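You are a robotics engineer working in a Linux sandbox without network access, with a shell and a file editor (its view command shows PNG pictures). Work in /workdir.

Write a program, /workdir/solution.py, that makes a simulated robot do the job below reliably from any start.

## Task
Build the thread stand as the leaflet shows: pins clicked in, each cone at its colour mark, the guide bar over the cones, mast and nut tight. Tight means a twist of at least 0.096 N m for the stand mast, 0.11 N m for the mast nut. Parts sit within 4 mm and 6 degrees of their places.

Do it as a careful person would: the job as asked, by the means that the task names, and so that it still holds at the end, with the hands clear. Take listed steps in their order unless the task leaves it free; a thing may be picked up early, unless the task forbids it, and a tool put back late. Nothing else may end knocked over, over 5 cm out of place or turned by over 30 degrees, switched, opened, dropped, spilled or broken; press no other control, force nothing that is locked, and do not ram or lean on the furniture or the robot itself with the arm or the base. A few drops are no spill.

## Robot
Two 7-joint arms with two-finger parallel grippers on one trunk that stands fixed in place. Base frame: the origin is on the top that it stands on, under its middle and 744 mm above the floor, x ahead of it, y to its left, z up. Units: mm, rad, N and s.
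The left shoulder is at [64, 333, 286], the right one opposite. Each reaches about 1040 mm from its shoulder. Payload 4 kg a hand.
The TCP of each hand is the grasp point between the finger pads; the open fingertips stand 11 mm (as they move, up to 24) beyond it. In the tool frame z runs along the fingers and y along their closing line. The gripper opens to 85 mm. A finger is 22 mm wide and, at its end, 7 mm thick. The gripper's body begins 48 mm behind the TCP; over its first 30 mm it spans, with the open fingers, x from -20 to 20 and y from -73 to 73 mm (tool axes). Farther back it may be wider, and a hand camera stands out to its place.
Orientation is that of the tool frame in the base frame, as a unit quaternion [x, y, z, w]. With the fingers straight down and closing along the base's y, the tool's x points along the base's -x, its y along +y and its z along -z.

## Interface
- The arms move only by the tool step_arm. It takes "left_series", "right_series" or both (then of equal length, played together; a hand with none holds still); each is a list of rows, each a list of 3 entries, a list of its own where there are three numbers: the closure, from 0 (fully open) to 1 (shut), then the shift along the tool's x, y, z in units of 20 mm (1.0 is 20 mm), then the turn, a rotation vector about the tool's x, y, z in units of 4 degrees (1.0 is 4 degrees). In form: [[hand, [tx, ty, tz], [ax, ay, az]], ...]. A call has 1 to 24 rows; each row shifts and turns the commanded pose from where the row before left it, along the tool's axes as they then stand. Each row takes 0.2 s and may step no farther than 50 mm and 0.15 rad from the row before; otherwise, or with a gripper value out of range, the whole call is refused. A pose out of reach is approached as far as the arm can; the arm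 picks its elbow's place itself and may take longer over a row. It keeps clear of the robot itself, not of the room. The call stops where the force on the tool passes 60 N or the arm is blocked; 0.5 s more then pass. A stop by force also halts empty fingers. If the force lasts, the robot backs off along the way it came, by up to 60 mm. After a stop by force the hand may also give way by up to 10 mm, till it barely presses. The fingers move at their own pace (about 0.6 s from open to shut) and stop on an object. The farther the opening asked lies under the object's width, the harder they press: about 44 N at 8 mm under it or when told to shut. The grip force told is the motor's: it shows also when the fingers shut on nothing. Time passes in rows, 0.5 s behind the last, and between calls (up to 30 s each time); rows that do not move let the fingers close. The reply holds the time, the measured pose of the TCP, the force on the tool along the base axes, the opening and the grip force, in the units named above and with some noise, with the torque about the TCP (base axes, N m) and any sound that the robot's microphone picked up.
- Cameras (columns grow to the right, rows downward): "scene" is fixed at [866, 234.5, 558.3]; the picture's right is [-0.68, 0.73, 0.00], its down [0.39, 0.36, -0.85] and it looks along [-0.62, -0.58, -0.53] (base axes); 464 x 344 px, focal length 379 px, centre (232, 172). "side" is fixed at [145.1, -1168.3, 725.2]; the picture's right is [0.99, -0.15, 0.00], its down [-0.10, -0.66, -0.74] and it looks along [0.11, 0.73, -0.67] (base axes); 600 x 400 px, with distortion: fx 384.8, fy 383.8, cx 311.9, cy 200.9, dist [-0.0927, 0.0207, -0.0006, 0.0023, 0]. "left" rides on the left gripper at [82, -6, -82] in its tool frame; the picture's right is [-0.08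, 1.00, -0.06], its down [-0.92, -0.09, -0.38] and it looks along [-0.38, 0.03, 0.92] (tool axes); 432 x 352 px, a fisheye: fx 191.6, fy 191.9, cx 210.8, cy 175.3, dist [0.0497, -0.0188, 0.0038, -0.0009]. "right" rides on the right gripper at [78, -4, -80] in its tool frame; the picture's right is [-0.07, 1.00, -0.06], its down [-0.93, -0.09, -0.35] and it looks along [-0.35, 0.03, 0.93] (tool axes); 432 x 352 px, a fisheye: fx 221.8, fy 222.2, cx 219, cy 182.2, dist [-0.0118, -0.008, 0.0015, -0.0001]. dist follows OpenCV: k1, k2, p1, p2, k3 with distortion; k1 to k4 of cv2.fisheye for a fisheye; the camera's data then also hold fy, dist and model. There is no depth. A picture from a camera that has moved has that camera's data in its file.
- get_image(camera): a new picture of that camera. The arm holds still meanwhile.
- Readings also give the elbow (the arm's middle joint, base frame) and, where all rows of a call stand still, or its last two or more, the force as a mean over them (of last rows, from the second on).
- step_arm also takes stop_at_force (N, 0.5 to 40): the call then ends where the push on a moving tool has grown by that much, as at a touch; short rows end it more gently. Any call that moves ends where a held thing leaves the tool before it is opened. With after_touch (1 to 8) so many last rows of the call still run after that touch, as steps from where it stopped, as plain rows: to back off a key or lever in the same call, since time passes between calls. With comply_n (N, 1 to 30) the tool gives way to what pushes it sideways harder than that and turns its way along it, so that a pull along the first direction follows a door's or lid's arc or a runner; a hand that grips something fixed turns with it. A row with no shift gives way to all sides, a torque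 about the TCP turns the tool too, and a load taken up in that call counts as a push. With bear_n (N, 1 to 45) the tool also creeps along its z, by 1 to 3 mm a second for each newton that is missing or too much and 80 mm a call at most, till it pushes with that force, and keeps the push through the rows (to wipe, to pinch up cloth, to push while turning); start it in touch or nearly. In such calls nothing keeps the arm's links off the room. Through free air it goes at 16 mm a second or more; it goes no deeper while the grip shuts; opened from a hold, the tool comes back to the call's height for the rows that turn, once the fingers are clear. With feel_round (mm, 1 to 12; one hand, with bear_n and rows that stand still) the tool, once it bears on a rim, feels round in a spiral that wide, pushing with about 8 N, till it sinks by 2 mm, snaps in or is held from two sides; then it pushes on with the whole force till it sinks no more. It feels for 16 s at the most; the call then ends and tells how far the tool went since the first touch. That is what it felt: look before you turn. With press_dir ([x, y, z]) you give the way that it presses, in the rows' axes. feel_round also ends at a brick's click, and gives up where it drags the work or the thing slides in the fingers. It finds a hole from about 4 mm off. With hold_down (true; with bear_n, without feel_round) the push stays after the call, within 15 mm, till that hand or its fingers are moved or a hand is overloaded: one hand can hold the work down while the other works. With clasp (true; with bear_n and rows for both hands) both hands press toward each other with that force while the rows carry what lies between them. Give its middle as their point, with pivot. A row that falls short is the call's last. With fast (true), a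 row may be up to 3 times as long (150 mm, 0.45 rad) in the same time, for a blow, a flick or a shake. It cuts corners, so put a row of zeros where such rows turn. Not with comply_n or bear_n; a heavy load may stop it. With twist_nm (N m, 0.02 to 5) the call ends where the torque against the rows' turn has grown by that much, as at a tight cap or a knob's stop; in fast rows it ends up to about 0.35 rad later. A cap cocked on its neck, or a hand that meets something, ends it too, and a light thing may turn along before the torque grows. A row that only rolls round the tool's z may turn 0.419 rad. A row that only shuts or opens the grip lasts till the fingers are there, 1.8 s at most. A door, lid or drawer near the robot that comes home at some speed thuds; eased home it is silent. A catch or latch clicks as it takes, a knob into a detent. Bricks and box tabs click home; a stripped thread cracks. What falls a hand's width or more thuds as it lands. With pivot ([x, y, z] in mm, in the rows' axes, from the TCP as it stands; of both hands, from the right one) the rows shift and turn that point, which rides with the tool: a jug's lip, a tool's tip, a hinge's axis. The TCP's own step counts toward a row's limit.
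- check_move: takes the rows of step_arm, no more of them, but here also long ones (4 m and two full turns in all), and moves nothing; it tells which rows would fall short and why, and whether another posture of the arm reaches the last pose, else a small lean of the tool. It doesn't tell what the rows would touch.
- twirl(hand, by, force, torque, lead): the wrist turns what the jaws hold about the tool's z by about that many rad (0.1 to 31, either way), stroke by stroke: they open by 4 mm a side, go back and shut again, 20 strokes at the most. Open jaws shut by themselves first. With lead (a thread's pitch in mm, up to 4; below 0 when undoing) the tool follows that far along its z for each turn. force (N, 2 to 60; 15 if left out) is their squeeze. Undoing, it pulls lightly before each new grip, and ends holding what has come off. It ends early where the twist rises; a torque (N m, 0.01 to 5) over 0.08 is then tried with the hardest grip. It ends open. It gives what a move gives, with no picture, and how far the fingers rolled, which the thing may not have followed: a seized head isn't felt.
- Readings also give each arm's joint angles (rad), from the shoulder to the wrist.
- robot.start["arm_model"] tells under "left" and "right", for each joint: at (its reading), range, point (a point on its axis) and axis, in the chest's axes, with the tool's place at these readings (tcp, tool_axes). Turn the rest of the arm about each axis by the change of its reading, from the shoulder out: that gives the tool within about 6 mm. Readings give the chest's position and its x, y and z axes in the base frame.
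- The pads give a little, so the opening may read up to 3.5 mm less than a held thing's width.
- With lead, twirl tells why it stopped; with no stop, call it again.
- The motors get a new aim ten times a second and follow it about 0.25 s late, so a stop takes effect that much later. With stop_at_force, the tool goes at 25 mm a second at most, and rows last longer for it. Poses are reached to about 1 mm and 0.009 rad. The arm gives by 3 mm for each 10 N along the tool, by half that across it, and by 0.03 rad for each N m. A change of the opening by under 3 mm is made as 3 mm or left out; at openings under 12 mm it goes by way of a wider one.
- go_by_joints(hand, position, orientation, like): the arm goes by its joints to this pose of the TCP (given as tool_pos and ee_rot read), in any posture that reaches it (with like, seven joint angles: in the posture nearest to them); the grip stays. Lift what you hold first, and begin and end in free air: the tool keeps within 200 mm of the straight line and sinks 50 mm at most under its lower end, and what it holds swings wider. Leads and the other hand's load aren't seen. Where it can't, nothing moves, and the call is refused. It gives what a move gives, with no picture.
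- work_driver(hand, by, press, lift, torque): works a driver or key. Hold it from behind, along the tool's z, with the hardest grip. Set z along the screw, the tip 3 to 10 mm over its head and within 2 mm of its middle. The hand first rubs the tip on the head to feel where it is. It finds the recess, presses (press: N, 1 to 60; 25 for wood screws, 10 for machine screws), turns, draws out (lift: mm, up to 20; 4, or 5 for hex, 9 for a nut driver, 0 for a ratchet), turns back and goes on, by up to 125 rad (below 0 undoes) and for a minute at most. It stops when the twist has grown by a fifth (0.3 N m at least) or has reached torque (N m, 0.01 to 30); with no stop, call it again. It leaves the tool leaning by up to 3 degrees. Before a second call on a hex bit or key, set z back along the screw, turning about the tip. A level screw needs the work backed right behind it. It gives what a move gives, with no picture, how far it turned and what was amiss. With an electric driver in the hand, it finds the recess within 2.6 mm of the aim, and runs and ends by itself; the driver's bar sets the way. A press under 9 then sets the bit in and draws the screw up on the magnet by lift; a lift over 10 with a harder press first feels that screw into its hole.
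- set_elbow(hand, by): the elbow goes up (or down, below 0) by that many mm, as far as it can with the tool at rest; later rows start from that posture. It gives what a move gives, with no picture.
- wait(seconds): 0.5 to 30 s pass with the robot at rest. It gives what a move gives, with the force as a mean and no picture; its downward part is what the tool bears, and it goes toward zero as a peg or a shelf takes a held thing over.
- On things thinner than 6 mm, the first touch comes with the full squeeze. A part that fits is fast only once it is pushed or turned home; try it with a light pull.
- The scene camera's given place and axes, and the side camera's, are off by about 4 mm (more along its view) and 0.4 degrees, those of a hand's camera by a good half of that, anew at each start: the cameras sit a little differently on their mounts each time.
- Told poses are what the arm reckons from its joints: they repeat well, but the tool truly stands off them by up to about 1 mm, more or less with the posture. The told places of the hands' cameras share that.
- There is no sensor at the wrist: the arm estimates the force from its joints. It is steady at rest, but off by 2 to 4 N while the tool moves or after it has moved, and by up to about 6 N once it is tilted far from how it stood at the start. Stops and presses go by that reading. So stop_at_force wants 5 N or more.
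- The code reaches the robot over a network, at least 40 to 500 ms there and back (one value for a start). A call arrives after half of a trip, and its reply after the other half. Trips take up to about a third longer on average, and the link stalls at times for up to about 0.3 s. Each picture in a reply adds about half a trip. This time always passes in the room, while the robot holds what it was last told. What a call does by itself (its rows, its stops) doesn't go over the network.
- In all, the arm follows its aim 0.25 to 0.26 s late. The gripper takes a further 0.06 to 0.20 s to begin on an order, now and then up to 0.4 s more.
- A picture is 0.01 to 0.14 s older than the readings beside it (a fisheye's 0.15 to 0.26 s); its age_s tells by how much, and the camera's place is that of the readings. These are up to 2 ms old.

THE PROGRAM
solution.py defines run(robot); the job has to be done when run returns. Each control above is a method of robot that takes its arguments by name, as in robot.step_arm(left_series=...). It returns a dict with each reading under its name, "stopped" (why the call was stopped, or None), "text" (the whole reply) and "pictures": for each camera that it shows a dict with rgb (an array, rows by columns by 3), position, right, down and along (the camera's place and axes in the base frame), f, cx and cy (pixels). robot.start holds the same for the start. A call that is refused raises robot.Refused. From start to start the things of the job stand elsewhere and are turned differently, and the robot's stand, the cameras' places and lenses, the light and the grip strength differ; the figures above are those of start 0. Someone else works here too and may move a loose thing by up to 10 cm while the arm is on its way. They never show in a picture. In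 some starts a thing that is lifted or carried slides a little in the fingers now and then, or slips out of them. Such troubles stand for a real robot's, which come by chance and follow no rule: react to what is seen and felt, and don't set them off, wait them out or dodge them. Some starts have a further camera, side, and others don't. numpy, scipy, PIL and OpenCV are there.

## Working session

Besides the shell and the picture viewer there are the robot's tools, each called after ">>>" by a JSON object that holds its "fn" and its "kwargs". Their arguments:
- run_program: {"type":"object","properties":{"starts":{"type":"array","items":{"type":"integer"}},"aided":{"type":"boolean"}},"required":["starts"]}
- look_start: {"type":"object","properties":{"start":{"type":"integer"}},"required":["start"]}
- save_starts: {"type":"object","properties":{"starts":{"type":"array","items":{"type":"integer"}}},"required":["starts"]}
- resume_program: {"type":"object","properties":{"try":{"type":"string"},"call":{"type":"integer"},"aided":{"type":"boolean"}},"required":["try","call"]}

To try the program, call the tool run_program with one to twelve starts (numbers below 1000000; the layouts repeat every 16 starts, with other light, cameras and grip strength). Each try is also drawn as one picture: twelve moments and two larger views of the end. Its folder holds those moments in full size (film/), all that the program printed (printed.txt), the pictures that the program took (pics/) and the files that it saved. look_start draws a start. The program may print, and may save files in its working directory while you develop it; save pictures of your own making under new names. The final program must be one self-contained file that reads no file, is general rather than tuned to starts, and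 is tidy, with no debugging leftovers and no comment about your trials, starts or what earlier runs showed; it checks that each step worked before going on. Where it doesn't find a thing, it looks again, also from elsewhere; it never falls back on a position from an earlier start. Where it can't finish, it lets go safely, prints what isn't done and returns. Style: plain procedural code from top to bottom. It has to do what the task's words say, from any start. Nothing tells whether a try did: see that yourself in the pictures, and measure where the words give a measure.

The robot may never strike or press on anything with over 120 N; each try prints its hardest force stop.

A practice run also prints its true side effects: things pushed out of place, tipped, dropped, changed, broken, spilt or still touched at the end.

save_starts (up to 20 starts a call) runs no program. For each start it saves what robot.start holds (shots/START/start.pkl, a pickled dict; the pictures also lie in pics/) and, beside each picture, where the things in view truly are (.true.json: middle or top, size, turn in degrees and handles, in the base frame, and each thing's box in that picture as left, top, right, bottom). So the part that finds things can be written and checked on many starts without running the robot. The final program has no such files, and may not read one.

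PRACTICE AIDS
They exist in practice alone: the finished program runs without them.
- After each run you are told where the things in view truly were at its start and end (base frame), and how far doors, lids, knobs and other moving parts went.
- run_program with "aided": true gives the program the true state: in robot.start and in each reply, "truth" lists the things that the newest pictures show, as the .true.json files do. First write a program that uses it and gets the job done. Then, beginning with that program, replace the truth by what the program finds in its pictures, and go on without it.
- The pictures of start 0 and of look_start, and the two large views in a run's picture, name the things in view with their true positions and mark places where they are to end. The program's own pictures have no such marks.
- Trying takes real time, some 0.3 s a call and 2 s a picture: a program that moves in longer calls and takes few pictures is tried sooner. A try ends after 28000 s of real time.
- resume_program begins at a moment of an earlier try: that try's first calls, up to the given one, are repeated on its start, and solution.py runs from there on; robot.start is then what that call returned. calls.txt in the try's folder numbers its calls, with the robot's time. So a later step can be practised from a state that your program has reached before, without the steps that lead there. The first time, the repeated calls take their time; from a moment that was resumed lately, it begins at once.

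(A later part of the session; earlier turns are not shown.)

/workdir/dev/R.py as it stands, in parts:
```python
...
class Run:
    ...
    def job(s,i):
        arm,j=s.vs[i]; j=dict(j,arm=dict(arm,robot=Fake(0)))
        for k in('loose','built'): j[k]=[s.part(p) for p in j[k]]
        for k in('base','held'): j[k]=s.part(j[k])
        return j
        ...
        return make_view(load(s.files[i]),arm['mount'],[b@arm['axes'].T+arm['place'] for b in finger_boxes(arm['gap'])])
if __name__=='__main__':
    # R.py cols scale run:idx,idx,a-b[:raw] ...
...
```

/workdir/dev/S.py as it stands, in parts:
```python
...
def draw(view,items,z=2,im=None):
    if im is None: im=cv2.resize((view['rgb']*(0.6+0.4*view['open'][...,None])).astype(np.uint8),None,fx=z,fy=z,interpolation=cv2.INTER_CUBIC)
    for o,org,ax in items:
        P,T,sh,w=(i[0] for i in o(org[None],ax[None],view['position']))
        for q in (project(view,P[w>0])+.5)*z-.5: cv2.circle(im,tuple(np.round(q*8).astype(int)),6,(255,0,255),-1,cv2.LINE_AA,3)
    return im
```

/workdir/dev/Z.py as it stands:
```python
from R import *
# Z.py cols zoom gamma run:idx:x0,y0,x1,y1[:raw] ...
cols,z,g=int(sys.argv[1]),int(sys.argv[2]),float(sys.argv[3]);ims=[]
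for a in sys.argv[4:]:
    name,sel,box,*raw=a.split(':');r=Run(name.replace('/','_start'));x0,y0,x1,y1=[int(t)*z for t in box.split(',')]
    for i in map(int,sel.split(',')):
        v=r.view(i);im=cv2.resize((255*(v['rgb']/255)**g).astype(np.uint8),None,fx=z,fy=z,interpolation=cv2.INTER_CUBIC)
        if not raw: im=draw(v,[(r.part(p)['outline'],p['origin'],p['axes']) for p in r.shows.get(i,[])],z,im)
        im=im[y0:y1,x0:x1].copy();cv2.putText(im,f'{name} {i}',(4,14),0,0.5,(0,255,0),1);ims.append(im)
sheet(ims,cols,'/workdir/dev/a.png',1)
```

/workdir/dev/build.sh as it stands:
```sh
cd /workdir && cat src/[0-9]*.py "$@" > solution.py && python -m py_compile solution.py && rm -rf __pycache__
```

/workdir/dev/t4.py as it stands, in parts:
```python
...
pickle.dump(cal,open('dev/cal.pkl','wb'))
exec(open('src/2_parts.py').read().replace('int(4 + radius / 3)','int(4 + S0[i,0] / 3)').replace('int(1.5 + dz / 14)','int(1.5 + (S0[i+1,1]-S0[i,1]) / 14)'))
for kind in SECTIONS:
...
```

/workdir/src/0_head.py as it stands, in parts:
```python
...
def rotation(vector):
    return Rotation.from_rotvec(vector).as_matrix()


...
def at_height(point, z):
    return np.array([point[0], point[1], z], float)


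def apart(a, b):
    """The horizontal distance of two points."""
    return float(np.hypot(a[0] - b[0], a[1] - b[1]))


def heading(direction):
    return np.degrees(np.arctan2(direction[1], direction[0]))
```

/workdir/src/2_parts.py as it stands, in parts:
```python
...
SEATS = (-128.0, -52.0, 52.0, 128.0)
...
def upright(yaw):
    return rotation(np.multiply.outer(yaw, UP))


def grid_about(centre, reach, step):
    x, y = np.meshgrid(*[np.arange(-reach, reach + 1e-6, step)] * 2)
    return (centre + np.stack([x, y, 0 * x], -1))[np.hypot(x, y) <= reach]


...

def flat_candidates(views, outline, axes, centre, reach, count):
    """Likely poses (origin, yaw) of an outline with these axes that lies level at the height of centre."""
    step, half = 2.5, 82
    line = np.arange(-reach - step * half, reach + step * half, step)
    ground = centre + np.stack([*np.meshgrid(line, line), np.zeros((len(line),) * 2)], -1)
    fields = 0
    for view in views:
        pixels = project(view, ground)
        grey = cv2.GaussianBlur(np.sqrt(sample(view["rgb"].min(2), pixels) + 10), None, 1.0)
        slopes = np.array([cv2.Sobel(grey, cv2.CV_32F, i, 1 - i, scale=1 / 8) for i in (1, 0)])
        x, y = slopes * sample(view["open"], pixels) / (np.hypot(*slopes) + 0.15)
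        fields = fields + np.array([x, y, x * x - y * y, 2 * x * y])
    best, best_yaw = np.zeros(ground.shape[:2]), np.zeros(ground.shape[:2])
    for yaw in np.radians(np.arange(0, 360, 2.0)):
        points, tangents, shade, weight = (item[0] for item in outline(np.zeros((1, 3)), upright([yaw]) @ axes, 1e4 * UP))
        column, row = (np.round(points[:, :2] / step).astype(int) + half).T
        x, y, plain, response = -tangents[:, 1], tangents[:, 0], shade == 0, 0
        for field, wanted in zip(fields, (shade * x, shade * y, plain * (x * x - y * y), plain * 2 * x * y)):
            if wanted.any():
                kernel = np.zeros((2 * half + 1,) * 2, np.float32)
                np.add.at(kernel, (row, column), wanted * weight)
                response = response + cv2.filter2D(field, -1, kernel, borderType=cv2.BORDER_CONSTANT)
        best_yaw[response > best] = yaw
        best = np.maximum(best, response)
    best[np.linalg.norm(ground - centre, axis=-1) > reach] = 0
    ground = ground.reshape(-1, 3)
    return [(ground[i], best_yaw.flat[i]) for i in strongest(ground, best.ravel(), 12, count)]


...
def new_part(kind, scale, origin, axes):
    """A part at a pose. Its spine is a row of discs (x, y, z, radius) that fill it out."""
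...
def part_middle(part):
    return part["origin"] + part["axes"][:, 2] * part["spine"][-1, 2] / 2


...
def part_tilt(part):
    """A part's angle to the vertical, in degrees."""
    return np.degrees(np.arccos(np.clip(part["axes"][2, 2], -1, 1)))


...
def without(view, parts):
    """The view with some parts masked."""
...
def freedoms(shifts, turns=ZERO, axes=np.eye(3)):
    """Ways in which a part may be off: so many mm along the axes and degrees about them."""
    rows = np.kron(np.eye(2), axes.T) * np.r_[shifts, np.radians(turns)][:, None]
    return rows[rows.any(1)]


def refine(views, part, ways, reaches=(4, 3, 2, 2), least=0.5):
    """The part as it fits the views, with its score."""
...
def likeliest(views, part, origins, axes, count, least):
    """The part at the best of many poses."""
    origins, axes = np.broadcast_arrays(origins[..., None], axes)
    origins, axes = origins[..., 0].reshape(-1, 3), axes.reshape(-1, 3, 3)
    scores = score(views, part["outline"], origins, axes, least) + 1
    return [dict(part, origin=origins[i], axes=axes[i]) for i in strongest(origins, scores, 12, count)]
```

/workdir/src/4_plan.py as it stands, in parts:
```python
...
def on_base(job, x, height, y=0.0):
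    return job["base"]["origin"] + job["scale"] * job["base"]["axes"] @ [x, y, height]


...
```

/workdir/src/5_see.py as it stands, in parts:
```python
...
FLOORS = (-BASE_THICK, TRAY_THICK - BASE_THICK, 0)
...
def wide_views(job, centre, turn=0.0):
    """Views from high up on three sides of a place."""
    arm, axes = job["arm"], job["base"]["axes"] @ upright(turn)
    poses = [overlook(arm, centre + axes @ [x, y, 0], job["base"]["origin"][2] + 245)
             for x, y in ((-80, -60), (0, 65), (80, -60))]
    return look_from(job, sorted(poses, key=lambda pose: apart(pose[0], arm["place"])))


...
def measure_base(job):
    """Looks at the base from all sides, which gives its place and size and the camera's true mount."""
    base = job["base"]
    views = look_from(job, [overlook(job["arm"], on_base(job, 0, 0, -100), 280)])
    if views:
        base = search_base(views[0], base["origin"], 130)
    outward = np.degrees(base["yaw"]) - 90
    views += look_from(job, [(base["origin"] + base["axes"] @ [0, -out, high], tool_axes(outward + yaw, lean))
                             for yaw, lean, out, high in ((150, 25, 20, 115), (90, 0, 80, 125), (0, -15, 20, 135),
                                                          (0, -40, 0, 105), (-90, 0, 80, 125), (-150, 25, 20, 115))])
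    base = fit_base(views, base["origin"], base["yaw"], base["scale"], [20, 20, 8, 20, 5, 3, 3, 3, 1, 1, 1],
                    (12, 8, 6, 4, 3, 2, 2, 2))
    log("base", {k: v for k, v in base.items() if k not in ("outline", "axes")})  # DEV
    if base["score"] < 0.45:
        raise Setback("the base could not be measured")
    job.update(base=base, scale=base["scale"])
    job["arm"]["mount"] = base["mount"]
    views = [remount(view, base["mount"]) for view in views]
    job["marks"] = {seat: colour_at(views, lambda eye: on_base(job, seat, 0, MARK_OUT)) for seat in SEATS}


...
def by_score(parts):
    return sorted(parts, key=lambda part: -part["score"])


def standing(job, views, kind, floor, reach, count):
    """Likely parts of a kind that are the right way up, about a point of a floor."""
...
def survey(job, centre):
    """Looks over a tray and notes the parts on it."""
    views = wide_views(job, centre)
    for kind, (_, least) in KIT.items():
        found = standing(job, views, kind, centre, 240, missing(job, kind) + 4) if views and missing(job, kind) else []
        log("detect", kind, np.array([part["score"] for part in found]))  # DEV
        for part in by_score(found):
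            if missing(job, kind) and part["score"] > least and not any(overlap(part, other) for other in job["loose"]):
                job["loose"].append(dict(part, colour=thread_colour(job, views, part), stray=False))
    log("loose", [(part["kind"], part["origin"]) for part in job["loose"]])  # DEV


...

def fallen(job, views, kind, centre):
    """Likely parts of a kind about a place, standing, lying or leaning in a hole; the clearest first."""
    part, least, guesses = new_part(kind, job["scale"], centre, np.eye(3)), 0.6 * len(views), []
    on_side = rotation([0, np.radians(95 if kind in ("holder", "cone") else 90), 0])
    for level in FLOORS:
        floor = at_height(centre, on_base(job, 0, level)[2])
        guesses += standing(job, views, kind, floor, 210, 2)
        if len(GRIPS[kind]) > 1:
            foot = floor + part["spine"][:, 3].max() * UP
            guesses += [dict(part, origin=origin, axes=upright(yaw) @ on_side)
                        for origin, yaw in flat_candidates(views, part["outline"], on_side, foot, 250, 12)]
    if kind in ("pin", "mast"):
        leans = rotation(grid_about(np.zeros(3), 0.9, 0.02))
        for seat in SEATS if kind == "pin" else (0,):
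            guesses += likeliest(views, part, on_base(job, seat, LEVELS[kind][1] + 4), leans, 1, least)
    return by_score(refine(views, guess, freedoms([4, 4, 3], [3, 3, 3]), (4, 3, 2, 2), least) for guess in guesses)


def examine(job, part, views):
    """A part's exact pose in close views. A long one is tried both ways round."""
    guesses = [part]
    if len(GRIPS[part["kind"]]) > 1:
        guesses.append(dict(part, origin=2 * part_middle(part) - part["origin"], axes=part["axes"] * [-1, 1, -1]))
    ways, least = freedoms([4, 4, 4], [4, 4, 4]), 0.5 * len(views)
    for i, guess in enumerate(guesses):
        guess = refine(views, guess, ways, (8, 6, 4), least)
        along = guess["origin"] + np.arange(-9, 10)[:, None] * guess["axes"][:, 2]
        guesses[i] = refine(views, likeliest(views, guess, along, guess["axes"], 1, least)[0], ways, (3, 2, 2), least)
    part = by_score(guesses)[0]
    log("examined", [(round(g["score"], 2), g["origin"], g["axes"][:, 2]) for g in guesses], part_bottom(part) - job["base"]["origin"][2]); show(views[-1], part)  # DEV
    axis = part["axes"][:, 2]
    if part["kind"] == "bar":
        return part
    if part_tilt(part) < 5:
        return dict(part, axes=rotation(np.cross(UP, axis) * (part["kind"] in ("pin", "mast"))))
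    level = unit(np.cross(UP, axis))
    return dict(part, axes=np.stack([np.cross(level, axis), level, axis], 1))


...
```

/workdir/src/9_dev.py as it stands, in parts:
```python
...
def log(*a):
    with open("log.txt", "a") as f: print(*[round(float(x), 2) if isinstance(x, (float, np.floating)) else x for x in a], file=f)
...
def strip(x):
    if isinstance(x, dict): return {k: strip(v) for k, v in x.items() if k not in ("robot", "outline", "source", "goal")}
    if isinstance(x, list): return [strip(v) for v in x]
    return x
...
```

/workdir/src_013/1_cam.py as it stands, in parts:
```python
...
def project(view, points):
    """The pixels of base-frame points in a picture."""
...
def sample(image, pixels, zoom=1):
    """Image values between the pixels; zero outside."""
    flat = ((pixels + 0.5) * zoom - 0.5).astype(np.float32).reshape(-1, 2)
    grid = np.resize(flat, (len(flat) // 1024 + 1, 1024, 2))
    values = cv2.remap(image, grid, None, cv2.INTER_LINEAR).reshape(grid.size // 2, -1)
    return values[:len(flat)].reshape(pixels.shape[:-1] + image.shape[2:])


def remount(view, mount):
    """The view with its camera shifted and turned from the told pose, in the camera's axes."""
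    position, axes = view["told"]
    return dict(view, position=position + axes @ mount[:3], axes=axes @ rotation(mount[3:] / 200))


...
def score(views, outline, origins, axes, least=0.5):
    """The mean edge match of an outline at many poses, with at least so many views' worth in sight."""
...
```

View /workdir/dev/a.png

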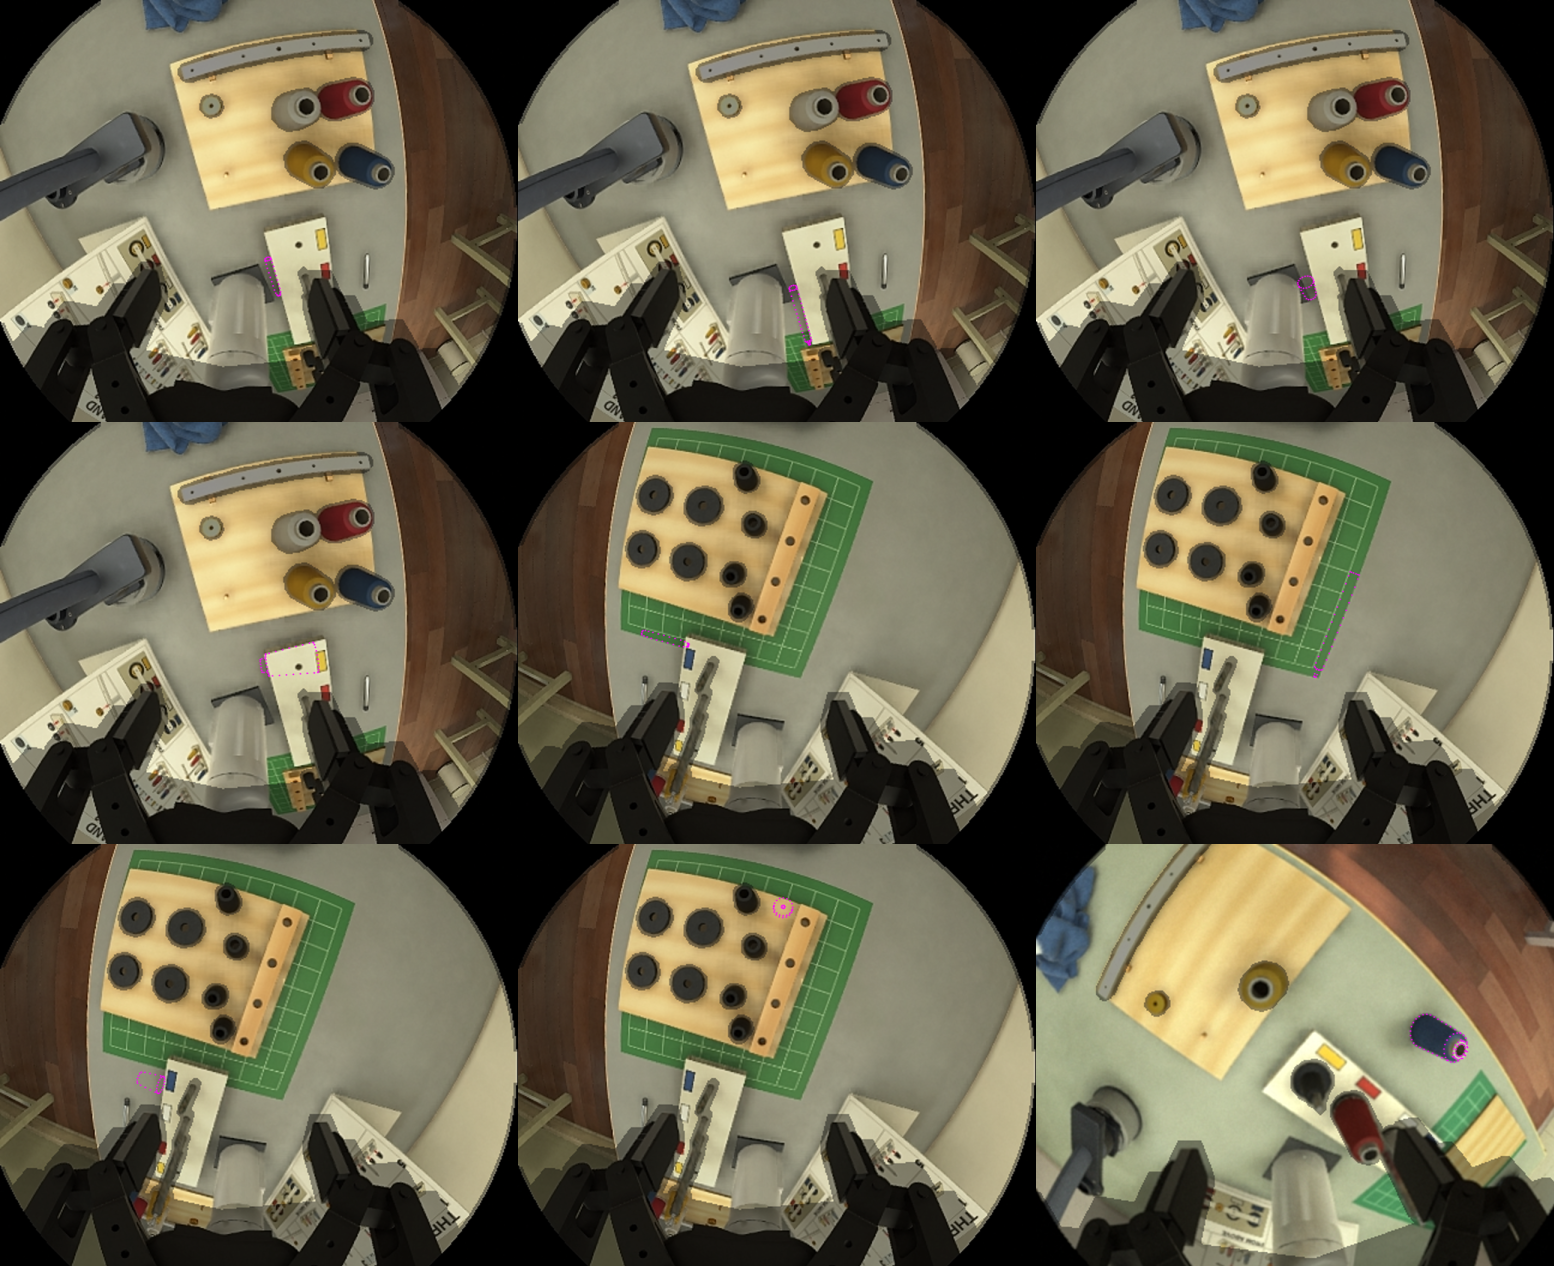

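```bash
cd /workdir/dev && python Z.py 4 6 0.9 013/2:33:275,190,340,260:raw 013/2:34:270,140,370,240:raw 013/2:35:290,170,390,270:raw 013/2:29:250,100,400,250:raw
```

```text
(no output)
```

View /workdir/dev/a.png

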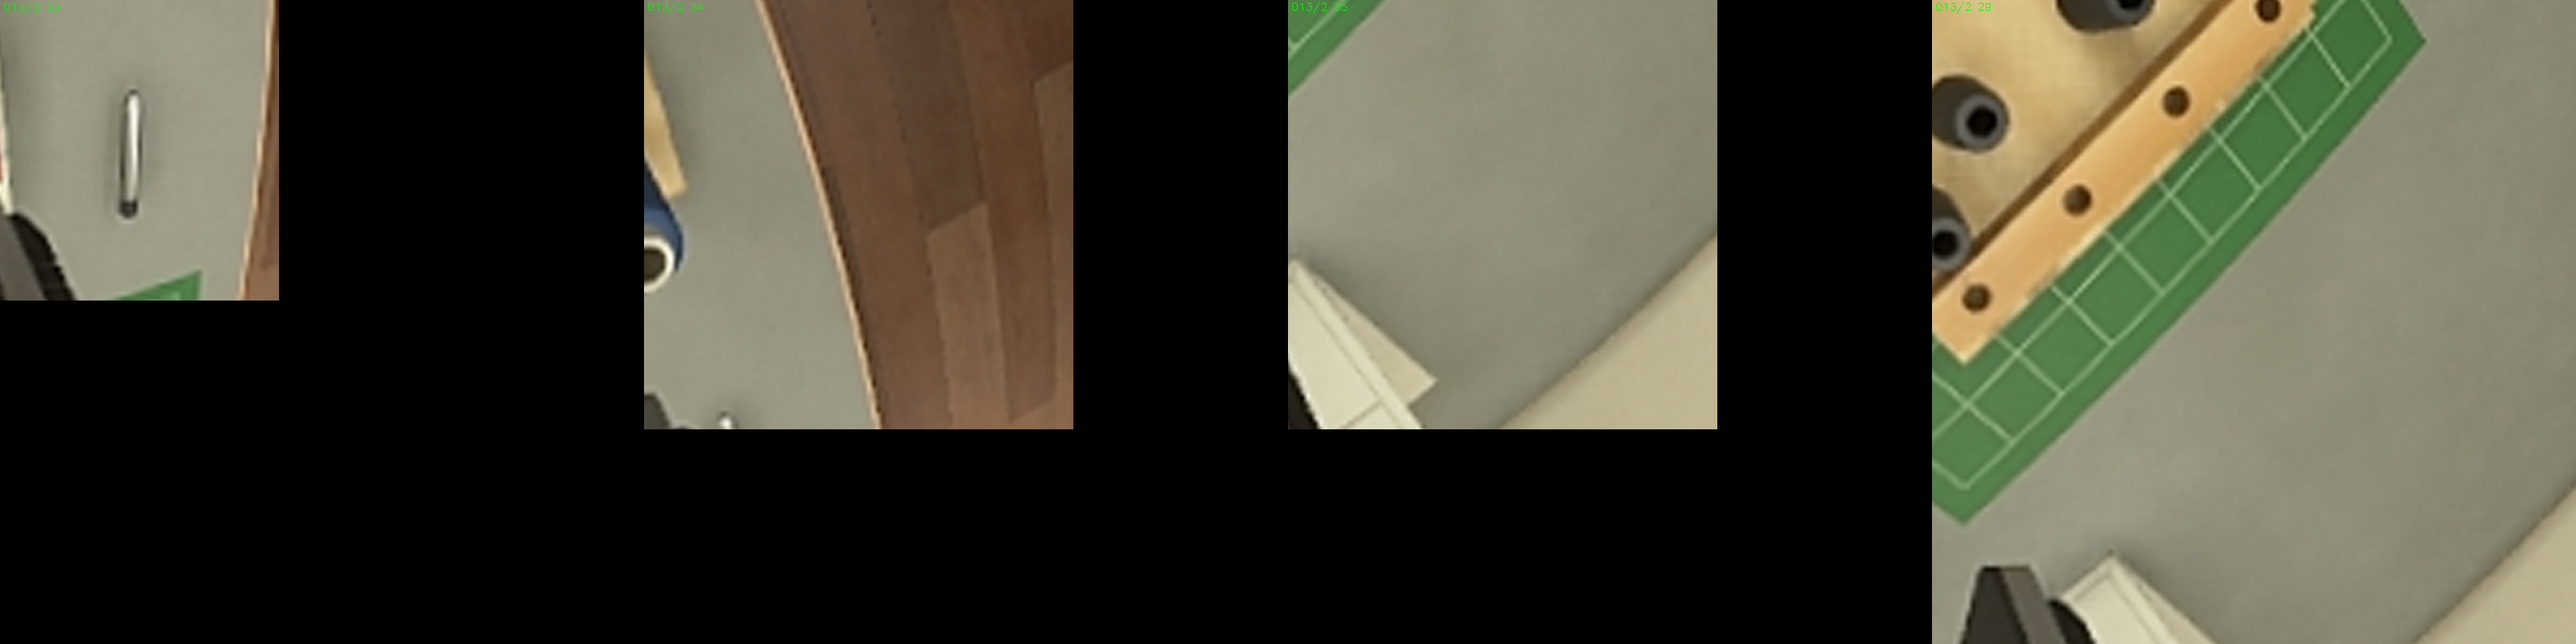

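```bash
cd /workdir && cat > dev/ed.py <<'E'
def sub(f,a,b):
    f='/workdir/src/'+f; s=open(f).read(); assert s.count(a)==1,(f,a,s.count(a)); open(f,'w').write(s.replace(a,b))
def cut(f,a,b,new):
    f='/workdir/src/'+f; s=open(f).read(); i=s.index(a); j=s.index(b,i) if b else len(s); open(f,'w').write(s[:i]+new+s[j:])
E
cd dev && python - <<'E'
from ed import *
cut('2_parts.py','def flat_candidates','    best, best_yaw = np.zeros','''def ground_edges(views, ground):
    """The mean directions of the edges over a grid of points: with their sense, then without it."""
    total, seen = 0, 0
    for view in views:
        pixels = project(view, ground)
        grey = cv2.GaussianBlur(np.sqrt(sample(view["rgb"].min(2), pixels) + 10), None, 1.0)
        slopes = np.array([cv2.Sobel(grey, cv2.CV_32F, i, 1 - i, scale=1 / 8) for i in (1, 0)])
        x, y = slopes / (np.hypot(*slopes) + 0.15)
        total = total + sample(view["open"], pixels) * np.array([x, y, x * x - y * y, 2 * x * y])
        seen = seen + sample(view["open"], pixels)
    return total / np.maximum(seen, 1.5, dtype=np.float32)


def flat_candidates(views, outline, axes, centre, reach, count, before=()):
    """Likely level poses (origin, yaw) of an outline at the height of centre, unless seen there before."""
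    step, half = 2.5, 82
    line = np.arange(-reach - step * half, reach + step * half, step)
    ground = centre + np.stack([*np.meshgrid(line, line), np.zeros((len(line),) * 2)], -1)
    fields = ground_edges(views, ground) - ground_edges(before, ground)
''')
cut('5_see.py','def fallen(','def examine','''def fallen(job, views, kind, centre):
    """Likely parts of a kind about a place, standing, lying or leaning in a hole; the clearest first."""
    part, least, guesses = new_part(kind, job["scale"], centre, np.eye(3)), 0.6 * len(views), []
    on_side = rotation([0, np.radians(95 if kind in ("holder", "cone") else 90), 0])
    for level in FLOORS:
        floor = at_height(centre, on_base(job, 0, level)[2])
        guesses += standing(job, views, kind, floor, 210, 2)
        if len(GRIPS[kind]) > 1:
            foot = floor + part["spine"][:, 3].max() * UP
            guesses += [dict(part, origin=origin, axes=upright(yaw) @ on_side) for origin, yaw in
                        flat_candidates(views, part["outline"], on_side, foot, 250, 12, job["before"])]
    if kind in ("pin", "mast"):
        leans = rotation(grid_about(np.zeros(3), 0.9, 0.02))
        for seat in SEATS if kind == "pin" else (0,):
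            guesses += likeliest(views, part, on_base(job, seat, LEVELS[kind][1] + 4), leans, 1, least)
    return by_score(discount(job, refine(views, guess, freedoms([4, 4, 3], [3, 3, 3]), (4, 3, 2, 2), least))
                    for guess in guesses)


def discount(job, part):
    """Straight edges mimic a toppled part, so those that were there from the start do not count for it."""
    old = score(job["before"], part["outline"], part["origin"][None], part["axes"][None], 1.5)[0]
    return dict(part, score=part["score"] - max(old, 0) * (part_tilt(part) > 10))


''')
sub('5_see.py','    part = by_score(guesses)[0]\n','    part = discount(job, by_score(guesses)[0])\n')
sub('5_see.py','log("examined", [','log("examined", part["score"], [')
sub('5_see.py','''    views = wide_views(job, centre)
    for kind, (_''','''    views = wide_views(job, centre)
    job["before"] += views
    for kind, (_''')
sub('5_see.py','''    job["marks"] =''','''    job["before"] = views[:1]
    job["marks"] =''')
E
cat > p3.py <<'E'
from R import *
import time
def test(name,idx,kind,x,y,before=(2,9,10,11,12,13,14)):
    r=Run(name.replace('/','_start'));j=r.job(idx[-1])
    j['before']=[remount(r.view(i),j['arm']['mount']) for i in before]
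    known=[p for p in j['loose']+j['built']]
    views=[without(r.view(i),known) for i in idx];t=time.time()
    g=fallen(j,views,kind,on_base(j,x,0,y))
    print(name,idx,kind,'%.0fs'%(time.time()-t),[(round(p['score'],2),((part_middle(p)-j['base']['origin'])@j['base']['axes']).round(),round(part_tilt(p)),round(heading(p['axes'][:,2]))) for p in g[:4]],flush=True)
    return draw(views[0],[(p['outline'],p['origin'],p['axes']) for p in g[:1]],2)
if __name__=='__main__':
  for b in ((2,9,10,11,12,13,14),range(2,15)):
    ims=[test('013/2',[33,34],k,150,-60,b) for k in ('pin','mast','cone')]+[test('013/2',[29,30,31],k,-250,-60,b) for k in ('pin','mast')]
E
python p3.py; python - <<'E'
s=open('/workdir/src/9_dev.py').read()
open('/workdir/src/9_dev.py','w').write(s.replace('"source", "goal")','"source", "goal", "before")'))
E
```

```text
013/2 [33, 34] pin 12s [(0.47, array([ 40., 130.,  47.]), 1, -108), (0.39, array([  28., -122.,    6.]), 89, -96), (0.37, array([  16., -132.,  -17.]), 90, -94), (0.35, array([   4., -127.,  -16.]), 90, -90)]
013/2 [33, 34] mast 7s [(0.27, array([26., 94., 74.]), 0, -166), (0.27, array([24., 94., 83.]), 0, -138), (0.26, array([27., 98., 96.]), 1, 24), (0.26, array([  7., 103.,  74.]), 1, -83)]
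013/2 [33, 34] cone 8s [(0.25, array([ 40., 112.,  47.]), 4, 157), (0.22, array([-47.,  29.,  34.]), 1, -172), (0.22, array([-51.,  30.,  29.]), 4, -106), (0.21, array([ 32., 116.,  35.]), 3, 139)]
013/2 [29, 30, 31] pin 12s [(0.42, array([-35., -65.,  46.]), 4, 4), (0.38, array([-35., -64.,  33.]), 4, 12), (0.37, array([-32., -63.,  25.]), 4, 16), (0.37, array([-47., -65.,  47.]), 4, 13)]
013/2 [29, 30, 31] mast 8s [(0.32, array([-68., -69.,  74.]), 5, 0), (0.23, array([-100.,  -68.,   83.]), 2, 9), (0.23, array([-112.,  -69.,   96.]), 3, 10), (0.22, array([-94., -66.,  75.]), 1, 1)]
013/2 [33, 34] pin 12s [(0.47, array([ 40., 130.,  47.]), 1, -108), (0.37, array([  16., -132.,  -17.]), 90, -94), (0.36, array([ 83., 135., -15.]), 90, 179), (0.34, array([  26., -125.,   -7.]), 90, -88)]
013/2 [33, 34] mast 7s [(0.27, array([26., 94., 74.]), 0, -166), (0.27, array([24., 94., 83.]), 0, -138), (0.26, array([231.,  26.,   8.]), 90, -9), (0.26, array([27., 98., 96.]), 1, 24)]
013/2 [33, 34] cone 8s [(0.25, array([ 40., 112.,  47.]), 4, 157), (0.22, array([-47.,  29.,  34.]), 1, -172), (0.22, array([-51.,  30.,  29.]), 4, -106), (0.21, array([ 32., 116.,  35.]), 3, 139)]
013/2 [29, 30, 31] pin 13s [(0.42, array([-35., -65.,  46.]), 4, 4), (0.38, array([-35., -64.,  33.]), 4, 12), (0.37, array([-32., -63.,  25.]), 4, 16), (0.37, array([-47., -65.,  47.]), 4, 13)]
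013/2 [29, 30, 31] mast 9s [(0.32, array([-68., -69.,  74.]), 5, 0), (0.23, array([-100.,  -68.,   83.]), 2, 9), (0.23, array([-112.,  -69.,   96.]), 3, 10), (0.22, array([-94., -66.,  75.]), 1, 1)]
```

```bash
cd /workdir/dev && python - <<'E'
from ed import *
cut('5_see.py','def discount(','def examine','''def discount(job, part):
    """Edges that were there from the start do not count for a part, unless it stands on a tray."""
    if part_tilt(part) < 10 and min(apart(part["origin"], tray) for tray in job["trays"]) < 220:
        return part
    old = score(job["before"], part["outline"], part["origin"][None], part["axes"][None], 1.5)[0]
    return dict(part, score=part["score"] - max(old, 0))


''')
E
cat > f1.py <<'E'

_note_bias = note_bias
def note_bias(job):
    _note_bias(job)
    rng = np.random.default_rng(int(abs(job["base"]["origin"][0]) * 1000))
    for steps, p in (([0], .3), ([1,2,3,4], .8), ([5,6,7,8], .5), ([9,10,11,12], .8), ([13,14,15,16], .8), ([17], .4), ([18], .4)):
        if rng.random() < p: FAULTS[int(rng.choice(steps)), "carry"] = int(rng.integers(1, 3))
    FAULTS[int(rng.integers(0, 19)), "offset"] = 1
    FAULTS[int(rng.integers(0, 17)), "slide"] = 1
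    print(FAULTS)
E
cd .. && sh dev/build.sh dev/f1.py; python -m pyflakes solution.py 2>&1 | head; python - <<'E'
import ast,builtins
t=ast.parse(open('/workdir/solution.py').read())
d={n.id for n in ast.walk(t) if isinstance(n,ast.Name) and not isinstance(n.ctx,ast.Load)}|{n.name for n in ast.walk(t) if isinstance(n,(ast.FunctionDef,ast.ClassDef,ast.ExceptHandler))}|{n.arg for n in ast.walk(t) if isinstance(n,ast.arg)}|{(n.asname or n.name) for n in ast.walk(t) if isinstance(n,ast.alias)}
u={n.id for n in ast.walk(t) if isinstance(n,ast.Name) and isinstance(n.ctx,ast.Load)}
print('undefined',u-d-set(dir(builtins)),'unused',d-u)
E
```

```text
python3.13: No module named pyflakes
undefined set() unused {None, 'run'}
```

>>> {"fn": "run_program", "kwargs": {"starts": [19,20,25,31,24,29]}}

```text
start 19: the program ran to its end; ended at 180 s after 101 calls; force stops 0; side effects: none; picture: runs/015_start19/film.png
truly, at the start (base frame, mm): thread stand base middle [213.0, -370.0, 12.0], turned 78.0 degrees; felt pad middle [206.0, -754.0, 6.0], turned -97.0 degrees; cone holder middle [101.0, -798.0, 22.0], turned -152.0 degrees; blue thread cone middle [373.0, -178.0, 49.0], turned -104.0 degrees; felt pad middle [217.0, -669.0, 6.0], turned -97.0 degrees; cone holder middle [127.0, -729.0, 22.0], turned -68.0 degrees; white thread cone middle [360.0, -62.0, 49.0], turned 66.0 degrees; felt pad middle [287.0, -764.0, 6.0], turned -97.0 degrees; cone holder middle [116.0, -677.0, 22.0], turned -124.0 degrees; red thread cone middle [275.0, -162.0, 49.0], turned -118.0 degrees; felt pad middle [298.0, -679.0, 6.0], turned -97.0 degrees; cone holder middle [127.0, -613.0, 22.0], turned 143.0 degrees; yellow thread cone middle [297.0, -69.0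, 49.0], turned 61.0 degrees; thread guide bar middle [291.0, 4.0, 13.0], turned -5.0 degrees; spool pin middle [66.0, -785.0, 47.0], turned 21.0 degrees; spool pin middle [74.0, -725.0, 47.0], turned -98.0 degrees
truly, at the end (base frame, mm): thread stand base middle [213.0, -370.0, 12.0], turned 78.0 degrees; felt pad middle [206.0, -754.0, 6.0], turned -97.0 degrees; cone holder middle [101.0, -798.0, 22.0], turned -152.0 degrees; blue thread cone middle [373.0, -178.0, 49.0], turned -104.0 degrees; felt pad middle [217.0, -669.0, 6.0], turned -97.0 degrees; cone holder middle [127.0, -729.0, 22.0], turned -68.0 degrees; white thread cone middle [360.0, -62.0, 49.0], turned 66.0 degrees; felt pad middle [287.0, -764.0, 6.0], turned -97.0 degrees; cone holder middle [116.0, -677.0, 22.0], turned -124.0 degrees; red thread cone middle [275.0, -162.0, 49.0], turned -118.0 degrees; felt pad middle [298.0, -679.0, 6.0], turned -97.0 degrees; cone holder middle [127.0, -613.0, 22.0], turned 143.0 degrees; yellow thread cone middle [297.0, -69.0, 49.0], turned 61.0 degrees; thread guide bar middle [291.0, 4.0, 13.0], turned -5.0 degrees; spool pin middle [66.0, -785.0, 47.0], turned 21.0 degrees; spool pin middle [74.0, -725.0, 47.0], turned -98.0 degrees
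{(0, 'carry'): 2, (3, 'carry'): 1, (7, 'carry'): 2, (15, 'carry'): 2, (17, 'carry'): 1, (13, 'offset'): 1, (14, 'slide'): 1}
fault (0, 'carry')
Setback with the mast: the mast is not in the fingers
Setback with the mast: no grip suits the mast
Setback with the mast: no grip suits the mast
Setback with the mast: no grip suits the mast
Setback with the mast: no grip suits the mast
Setback with the mast: no grip suits the mast
Setback with the mast: no grip suits the mast
Setback with the mast: no grip suits the mast
Setback with the mast: no grip suits the mast
Not done: the mast could not be fitted. Still to fit: mast, pin, pin, pin, pin, pad, pad, pad, pad, holder, holder, holder, holder, cone, cone, cone, cone, bar, nut.

start 20: the program ran to its end; ended at 570 s after 239 calls; force stops 0; side effects: none; picture: runs/015_start20/film.png
truly, at the start (base frame, mm): thread stand base middle [197.0, 309.0, 16.0], turned 98.0 degrees; felt pad middle [289.0, -53.0, 11.0], turned -80.0 degrees; cone holder middle [254.0, -105.0, 26.0], turned -92.0 degrees; blue thread cone middle [272.0, 536.0, 53.0], turned -169.0 degrees; felt pad middle [274.0, 30.0, 11.0], turned -80.0 degrees; cone holder middle [236.0, -37.0, 26.0], turned 111.0 degrees; white thread cone middle [205.0, 621.0, 53.0], turned -174.0 degrees; felt pad middle [368.0, -39.0, 11.0], turned -80.0 degrees; cone holder middle [212.0, 17.0, 26.0], turned 28.0 degrees; red thread cone middle [282.0, 601.0, 53.0], turned -21.0 degrees; felt pad middle [353.0, 44.0, 11.0], turned -80.0 degrees; cone holder middle [210.0, 63.0, 26.0], turned -86.0 degrees; yellow thread cone middle [212.0, 552.0, 53.0], turned -140.0 degrees; thread guide bar middle [191.0, 696.0, 18.0], turned -4.0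 degrees; spool pin middle [167.0, -124.0, 51.0], turned -143.0 degrees; spool pin middle [156.0, -65.0, 51.0], turned 30.0 degrees
truly, at the end (base frame, mm): thread stand base middle [197.0, 309.0, 16.0], turned 98.0 degrees; felt pad middle [289.0, -53.0, 11.0], turned -80.0 degrees; cone holder middle [254.0, -105.0, 26.0], turned -92.0 degrees; blue thread cone middle [272.0, 536.0, 53.0], turned -169.0 degrees; felt pad middle [274.0, 30.0, 11.0], turned -80.0 degrees; cone holder middle [236.0, -37.0, 26.0], turned 111.0 degrees; white thread cone middle [205.0, 621.0, 53.0], turned -174.0 degrees; felt pad middle [368.0, -39.0, 11.0], turned -80.0 degrees; cone holder middle [212.0, 17.0, 26.0], turned 28.0 degrees; red thread cone middle [282.0, 601.0, 53.0], turned -21.0 degrees; felt pad middle [353.0, 44.0, 11.0], turned -80.0 degrees; cone holder middle [210.0, 63.0, 26.0], turned -86.0 degrees; yellow thread cone middle [212.0, 552.0, 53.0], turned -140.0 degrees; thread guide bar middle [191.0, 696.0, 18.0], turned -4.0 degrees; spool pin middle [167.0, -124.0, 51.0], turned -143.0 degrees; spool pin middle [-290.0, -261.0, 4.0], turned 19.0 degrees
{(1, 'carry'): 1, (11, 'carry'): 2, (13, 'carry'): 1, (17, 'carry'): 1, (3, 'offset'): 1, (1, 'slide'): 1}
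fault (1, 'carry')
Setback with the pin: the pin is not in the fingers
Setback with the pin: there is no free way
Setback with the pin: there is no free way
Setback with the pin: there is no free way
Setback with the pin: there is no free way
Setback with the pin: there is no free way
Setback with the pin: there is no free way
Setback with the pin: there is no free way
Setback with the pin: there is no free way
Not done: the pin could not be fitted. Still to fit: pin, pin, pin, pin, pad, pad, pad, pad, holder, holder, holder, holder, cone, cone, cone, cone, bar, nut.

start 25: the program ran to its end; ended at 371 s after 256 calls; force stops 0; side effects: none; picture: runs/015_start25/film.png
truly, at the start (base frame, mm): thread stand base middle [303.0, -620.0, 9.0], turned 85.0 degrees; felt pad middle [380.0, -956.0, 3.0], turned -87.0 degrees; cone holder middle [320.0, -1001.0, 19.0], turned 78.0 degrees; blue thread cone middle [427.0, -249.0, 46.0], turned 50.0 degrees; felt pad middle [375.0, -872.0, 3.0], turned -87.0 degrees; cone holder middle [283.0, -951.0, 19.0], turned -69.0 degrees; white thread cone middle [439.0, -313.0, 46.0], turned 97.0 degrees; felt pad middle [459.0, -951.0, 3.0], turned -87.0 degrees; cone holder middle [292.0, -896.0, 19.0], turned 160.0 degrees; red thread cone middle [364.0, -306.0, 46.0], turned -146.0 degrees; felt pad middle [455.0, -868.0, 3.0], turned -87.0 degrees; cone holder middle [314.0, -828.0, 19.0], turned 139.0 degrees; yellow thread cone middle [338.0, -228.0, 46.0], turned -24.0 degrees; thread guide bar middle [345.0, -155.0, 10.0], turned 170.0 degrees; spool pin middle [271.0, -1018.0, 43.0], turned 55.0 degrees; spool pin middle [247.0, -951.0, 43.0], turned 40.0 degrees
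truly, at the end (base frame, mm): thread stand base middle [377.0, -490.0, 13.0], turned 118.0 degrees; felt pad middle [380.0, -956.0, 3.0], turned -87.0 degrees; cone holder middle [320.0, -1001.0, 19.0], turned 78.0 degrees; blue thread cone middle [427.0, -249.0, 46.0], turned 50.0 degrees; felt pad middle [375.0, -872.0, 3.0], turned -87.0 degrees; cone holder middle [283.0, -951.0, 19.0], turned -69.0 degrees; white thread cone middle [439.0, -312.0, 46.0], turned 97.0 degrees; felt pad middle [459.0, -951.0, 3.0], turned -87.0 degrees; cone holder middle [292.0, -896.0, 19.0], turned 160.0 degrees; red thread cone middle [364.0, -305.0, 46.0], turned -146.0 degrees; felt pad middle [455.0, -868.0, 3.0], turned -87.0 degrees; cone holder middle [314.0, -828.0, 19.0], turned 139.0 degrees; yellow thread cone middle [338.0, -228.0, 46.0], turned -24.0 degrees; thread guide bar middle [345.0, -155.0, 10.0], turned 170.0 degrees; spool pin middle [271.0, -1018.0, 43.0], turned 55.0 degrees; spool pin middle [247.0, -951.0, 43.0], turned 40.0 degrees
{(10, 'carry'): 2, (16, 'carry'): 2, (6, 'offset'): 1, (8, 'slide'): 1}
Setback with the mast: the mast does not get tight
Setback with the mast: the stand was not where it had been
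Setback with the mast: the stand was not where it had been
Setback with the mast: the stand was not where it had been
Setback with the mast: the stand was not where it had been
Setback with the mast: the stand was not where it had been
Setback with the mast: the stand was not where it had been
Setback with the mast: the stand was not where it had been
Setback with the mast: the stand was not where it had been
Not done: the mast could not be fitted. Still to fit: pin, pin, pin, pin, pad, pad, pad, pad, holder, holder, holder, holder, cone, cone, cone, cone, bar, nut.

start 31: the program ran to its end; ended at 967 s after 520 calls; force stops 0; side effects: none; picture: runs/015_start31/film.png
truly, at the start (base frame, mm): thread stand base middle [169.0, -394.0, 12.0], turned 87.0 degrees; felt pad middle [273.0, -772.0, 6.0], turned -83.0 degrees; cone holder middle [188.0, -827.0, 22.0], turned 21.0 degrees; blue thread cone middle [344.0, -34.0, 49.0], turned 35.0 degrees; felt pad middle [263.0, -688.0, 6.0], turned -83.0 degrees; cone holder middle [201.0, -757.0, 22.0], turned 20.0 degrees; white thread cone middle [263.0, -71.0, 49.0], turned -34.0 degrees; felt pad middle [354.0, -763.0, 6.0], turned -83.0 degrees; cone holder middle [170.0, -723.0, 22.0], turned 131.0 degrees; red thread cone middle [268.0, -144.0, 49.0], turned 136.0 degrees; felt pad middle [344.0, -678.0, 6.0], turned -83.0 degrees; cone holder middle [175.0, -642.0, 22.0], turned 116.0 degrees; yellow thread cone middle [336.0, -137.0, 49.0], turned 85.0 degrees; thread guide bar middle [251.0, 33.0, 13.0], turned 7.0 degrees; spool pin middle [145.0, -837.0, 47.0], turned -21.0 degrees; spool pin middle [138.0, -776.0, 47.0], turned 64.0 degrees
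truly, at the end (base frame, mm): thread stand base middle [168.0, -394.0, 12.0], turned 87.0 degrees; felt pad middle [273.0, -772.0, 6.0], turned -83.0 degrees; cone holder middle [188.0, -827.0, 22.0], turned 21.0 degrees; blue thread cone middle [344.0, -34.0, 49.0], turned 35.0 degrees; felt pad middle [263.0, -688.0, 6.0], turned -83.0 degrees; cone holder middle [201.0, -757.0, 22.0], turned 20.0 degrees; white thread cone middle [263.0, -71.0, 49.0], turned -34.0 degrees; felt pad middle [354.0, -763.0, 6.0], turned -83.0 degrees; cone holder middle [170.0, -723.0, 22.0], turned 131.0 degrees; red thread cone middle [268.0, -144.0, 49.0], turned 136.0 degrees; felt pad middle [344.0, -678.0, 6.0], turned -83.0 degrees; cone holder middle [175.0, -642.0, 22.0], turned 116.0 degrees; yellow thread cone middle [336.0, -137.0, 49.0], turned 85.0 degrees; thread guide bar middle [251.0, 33.0, 13.0], turned 7.0 degrees; spool pin middle [154.0, -877.0, 16.0], turned 14.0 degrees; spool pin middle [171.0, -345.0, 45.0], turned 166.0 degrees
{(3, 'carry'): 1, (6, 'carry'): 2, (11, 'carry'): 2, (16, 'carry'): 2, (17, 'carry'): 2, (11, 'offset'): 1, (9, 'slide'): 1}
fault (3, 'carry')
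Setback with the pin: the pin is not in the fingers
Setback with the pin: the pin is not where it was
Setback with the pin: the pin is not where it was
Setback with the pin: the pin is not where it was
Setback with the pin: the pin is not where it was
Setback with the pin: no grip suits the pin
Setback with the pin: no grip suits the pin
Setback with the pin: no grip suits the pin
Setback with the pin: no grip suits the pin
Setback with the pin: no grip suits the pin
Setback with the pin: no grip suits the pin
Setback with the pin: no grip suits the pin
Setback with the pin: no grip suits the pin
Setback with the pin: no grip suits the pin
Not done: the pin could not be fitted. Still to fit: pin, pad, pad, pad, pad, holder, holder, holder, holder, cone, cone, cone, cone, bar, nut.

start 24: the program ran to its end; ended at 536 s after 283 calls; force stops 0; side effects: none; picture: runs/015_start24/film.png
truly, at the start (base frame, mm): thread stand base middle [214.0, 307.0, 17.0], turned 102.0 degrees; felt pad middle [340.0, -28.0, 11.0], turned -78.0 degrees; cone holder middle [260.0, -95.0, 27.0], turned -52.0 degrees; blue thread cone middle [263.0, 695.0, 56.0], turned 101.0 degrees; felt pad middle [322.0, 59.0, 11.0], turned -78.0 degrees; cone holder middle [233.0, -31.0, 27.0], turned -83.0 degrees; white thread cone middle [203.0, 530.0, 56.0], turned 44.0 degrees; felt pad middle [422.0, -11.0, 11.0], turned -78.0 degrees; cone holder middle [243.0, 20.0, 27.0], turned 80.0 degrees; red thread cone middle [166.0, 650.0, 56.0], turned 95.0 degrees; felt pad middle [405.0, 76.0, 11.0], turned -78.0 degrees; cone holder middle [230.0, 75.0, 27.0], turned -21.0 degrees; yellow thread cone middle [272.0, 587.0, 56.0], turned 48.0 degrees; thread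 guide bar middle [143.0, 713.0, 19.0], turned 19.0 degrees; spool pin middle [213.0, -105.0, 53.0], turned -132.0 degrees; spool pin middle [201.0, -43.0, 53.0], turned -62.0 degrees
truly, at the end (base frame, mm): thread stand base middle [214.0, 307.0, 17.0], turned 102.0 degrees; felt pad middle [340.0, -28.0, 11.0], turned -78.0 degrees; cone holder middle [260.0, -95.0, 27.0], turned -52.0 degrees; blue thread cone middle [263.0, 695.0, 56.0], turned 101.0 degrees; felt pad middle [322.0, 59.0, 11.0], turned -78.0 degrees; cone holder middle [233.0, -31.0, 27.0], turned -83.0 degrees; white thread cone middle [203.0, 530.0, 56.0], turned 44.0 degrees; felt pad middle [422.0, -11.0, 11.0], turned -78.0 degrees; cone holder middle [243.0, 20.0, 27.0], turned 80.0 degrees; red thread cone middle [166.0, 650.0, 56.0], turned 95.0 degrees; felt pad middle [405.0, 76.0, 11.0], turned -78.0 degrees; cone holder middle [230.0, 75.0, 27.0], turned -21.0 degrees; yellow thread cone middle [272.0, 587.0, 56.0], turned 48.0 degrees; thread guide bar middle [143.0, 713.0, 19.0], turned 19.0 degrees; spool pin middle [225.0, 257.0, 51.0], turned -90.0 degrees; spool pin middle [241.0, 184.0, 52.0], turned -19.0 degrees
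{(2, 'carry'): 1, (5, 'carry'): 1, (9, 'carry'): 1, (16, 'carry'): 2, (18, 'carry'): 1, (17, 'offset'): 1, (10, 'slide'): 1}
fault (2, 'carry')
Setback with the pin: the pin is not in the fingers
Setback with the pin: no grip suits the pin
Setback with the pin: no grip suits the pin
Setback with the pin: no grip suits the pin
Setback with the pin: no grip suits the pin
Setback with the pin: no grip suits the pin
Setback with the pin: no grip suits the pin
Setback with the pin: no grip suits the pin
Setback with the pin: no grip suits the pin
Setback with the pin: no grip suits the pin
Not done: the pin could not be fitted. Still to fit: pin, pad, pad, pad, pad, holder, holder, holder, holder, cone, cone, cone, cone, bar, nut.

start 29: the program ran to its end; ended at 505 s after 300 calls; force stops 4, the hardest at 73 N; side effects: none; picture: runs/015_start29/film.png
truly, at the start (base frame, mm): thread stand base middle [183.0, -395.0, 12.0], turned 86.0 degrees; felt pad middle [296.0, -749.0, 6.0], turned -94.0 degrees; cone holder middle [238.0, -774.0, 22.0], turned -69.0 degrees; blue thread cone middle [279.0, -136.0, 49.0], turned -78.0 degrees; felt pad middle [301.0, -664.0, 6.0], turned -94.0 degrees; cone holder middle [243.0, -723.0, 22.0], turned 2.0 degrees; white thread cone middle [289.0, -51.0, 49.0], turned 113.0 degrees; felt pad middle [377.0, -755.0, 6.0], turned -94.0 degrees; cone holder middle [209.0, -672.0, 22.0], turned 33.0 degrees; red thread cone middle [350.0, -145.0, 49.0], turned -77.0 degrees; felt pad middle [383.0, -670.0, 6.0], turned -94.0 degrees; cone holder middle [241.0, -623.0, 22.0], turned -45.0 degrees; yellow thread cone middle [380.0, -85.0, 49.0], turned 27.0 degrees; thread guide bar middle [292.0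, 37.0, 13.0], turned -15.0 degrees; spool pin middle [178.0, -792.0, 47.0], turned -24.0 degrees; spool pin middle [162.0, -728.0, 47.0], turned -62.0 degrees
truly, at the end (base frame, mm): thread stand base middle [183.0, -395.0, 12.0], turned 86.0 degrees; felt pad middle [296.0, -749.0, 6.0], turned -94.0 degrees; cone holder middle [238.0, -774.0, 22.0], turned -69.0 degrees; blue thread cone middle [279.0, -136.0, 49.0], turned -78.0 degrees; felt pad middle [301.0, -664.0, 6.0], turned -94.0 degrees; cone holder middle [243.0, -723.0, 22.0], turned 2.0 degrees; white thread cone middle [289.0, -51.0, 49.0], turned 113.0 degrees; felt pad middle [377.0, -755.0, 6.0], turned -94.0 degrees; cone holder middle [209.0, -672.0, 22.0], turned 33.0 degrees; red thread cone middle [350.0, -145.0, 49.0], turned -77.0 degrees; felt pad middle [383.0, -670.0, 6.0], turned -94.0 degrees; cone holder middle [241.0, -623.0, 22.0], turned -45.0 degrees; yellow thread cone middle [380.0, -85.0, 49.0], turned 27.0 degrees; thread guide bar middle [292.0, 37.0, 13.0], turned -15.0 degrees; spool pin middle [186.0, -346.0, 45.0], turned 76.0 degrees; spool pin middle [179.0, -445.0, 45.0], turned -36.0 degrees
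{(3, 'carry'): 2, (8, 'carry'): 2, (9, 'carry'): 2, (16, 'carry'): 2, (17, 'carry'): 2, (18, 'carry'): 1, (1, 'offset'): 1, (3, 'slide'): 1}
fault (1, 'offset')
fault (3, 'slide')
Setback with the pin: the pin slid in the fingers
fault (3, 'carry')
Setback with the pin: the pin is not in the fingers
Setback with the pin: the arm was stopped on its way
Setback with the pin: the arm was stopped on its way
Setback with the pin: the arm was stopped on its way
Setback with the pin: the arm was stopped on its way
Setback with the pin: no grip suits the pin
Setback with the pin: no grip suits the pin
Setback with the pin: no grip suits the pin
Setback with the pin: no grip suits the pin
Setback with the pin: no grip suits the pin
Setback with the pin: no grip suits the pin
Setback with the pin: no grip suits the pin
Setback with the pin: no grip suits the pin
Setback with the pin: no grip suits the pin
Not done: the pin could not be fitted. Still to fit: pin, pad, pad, pad, pad, holder, holder, holder, holder, cone, cone, cone, cone, bar, nut.
```

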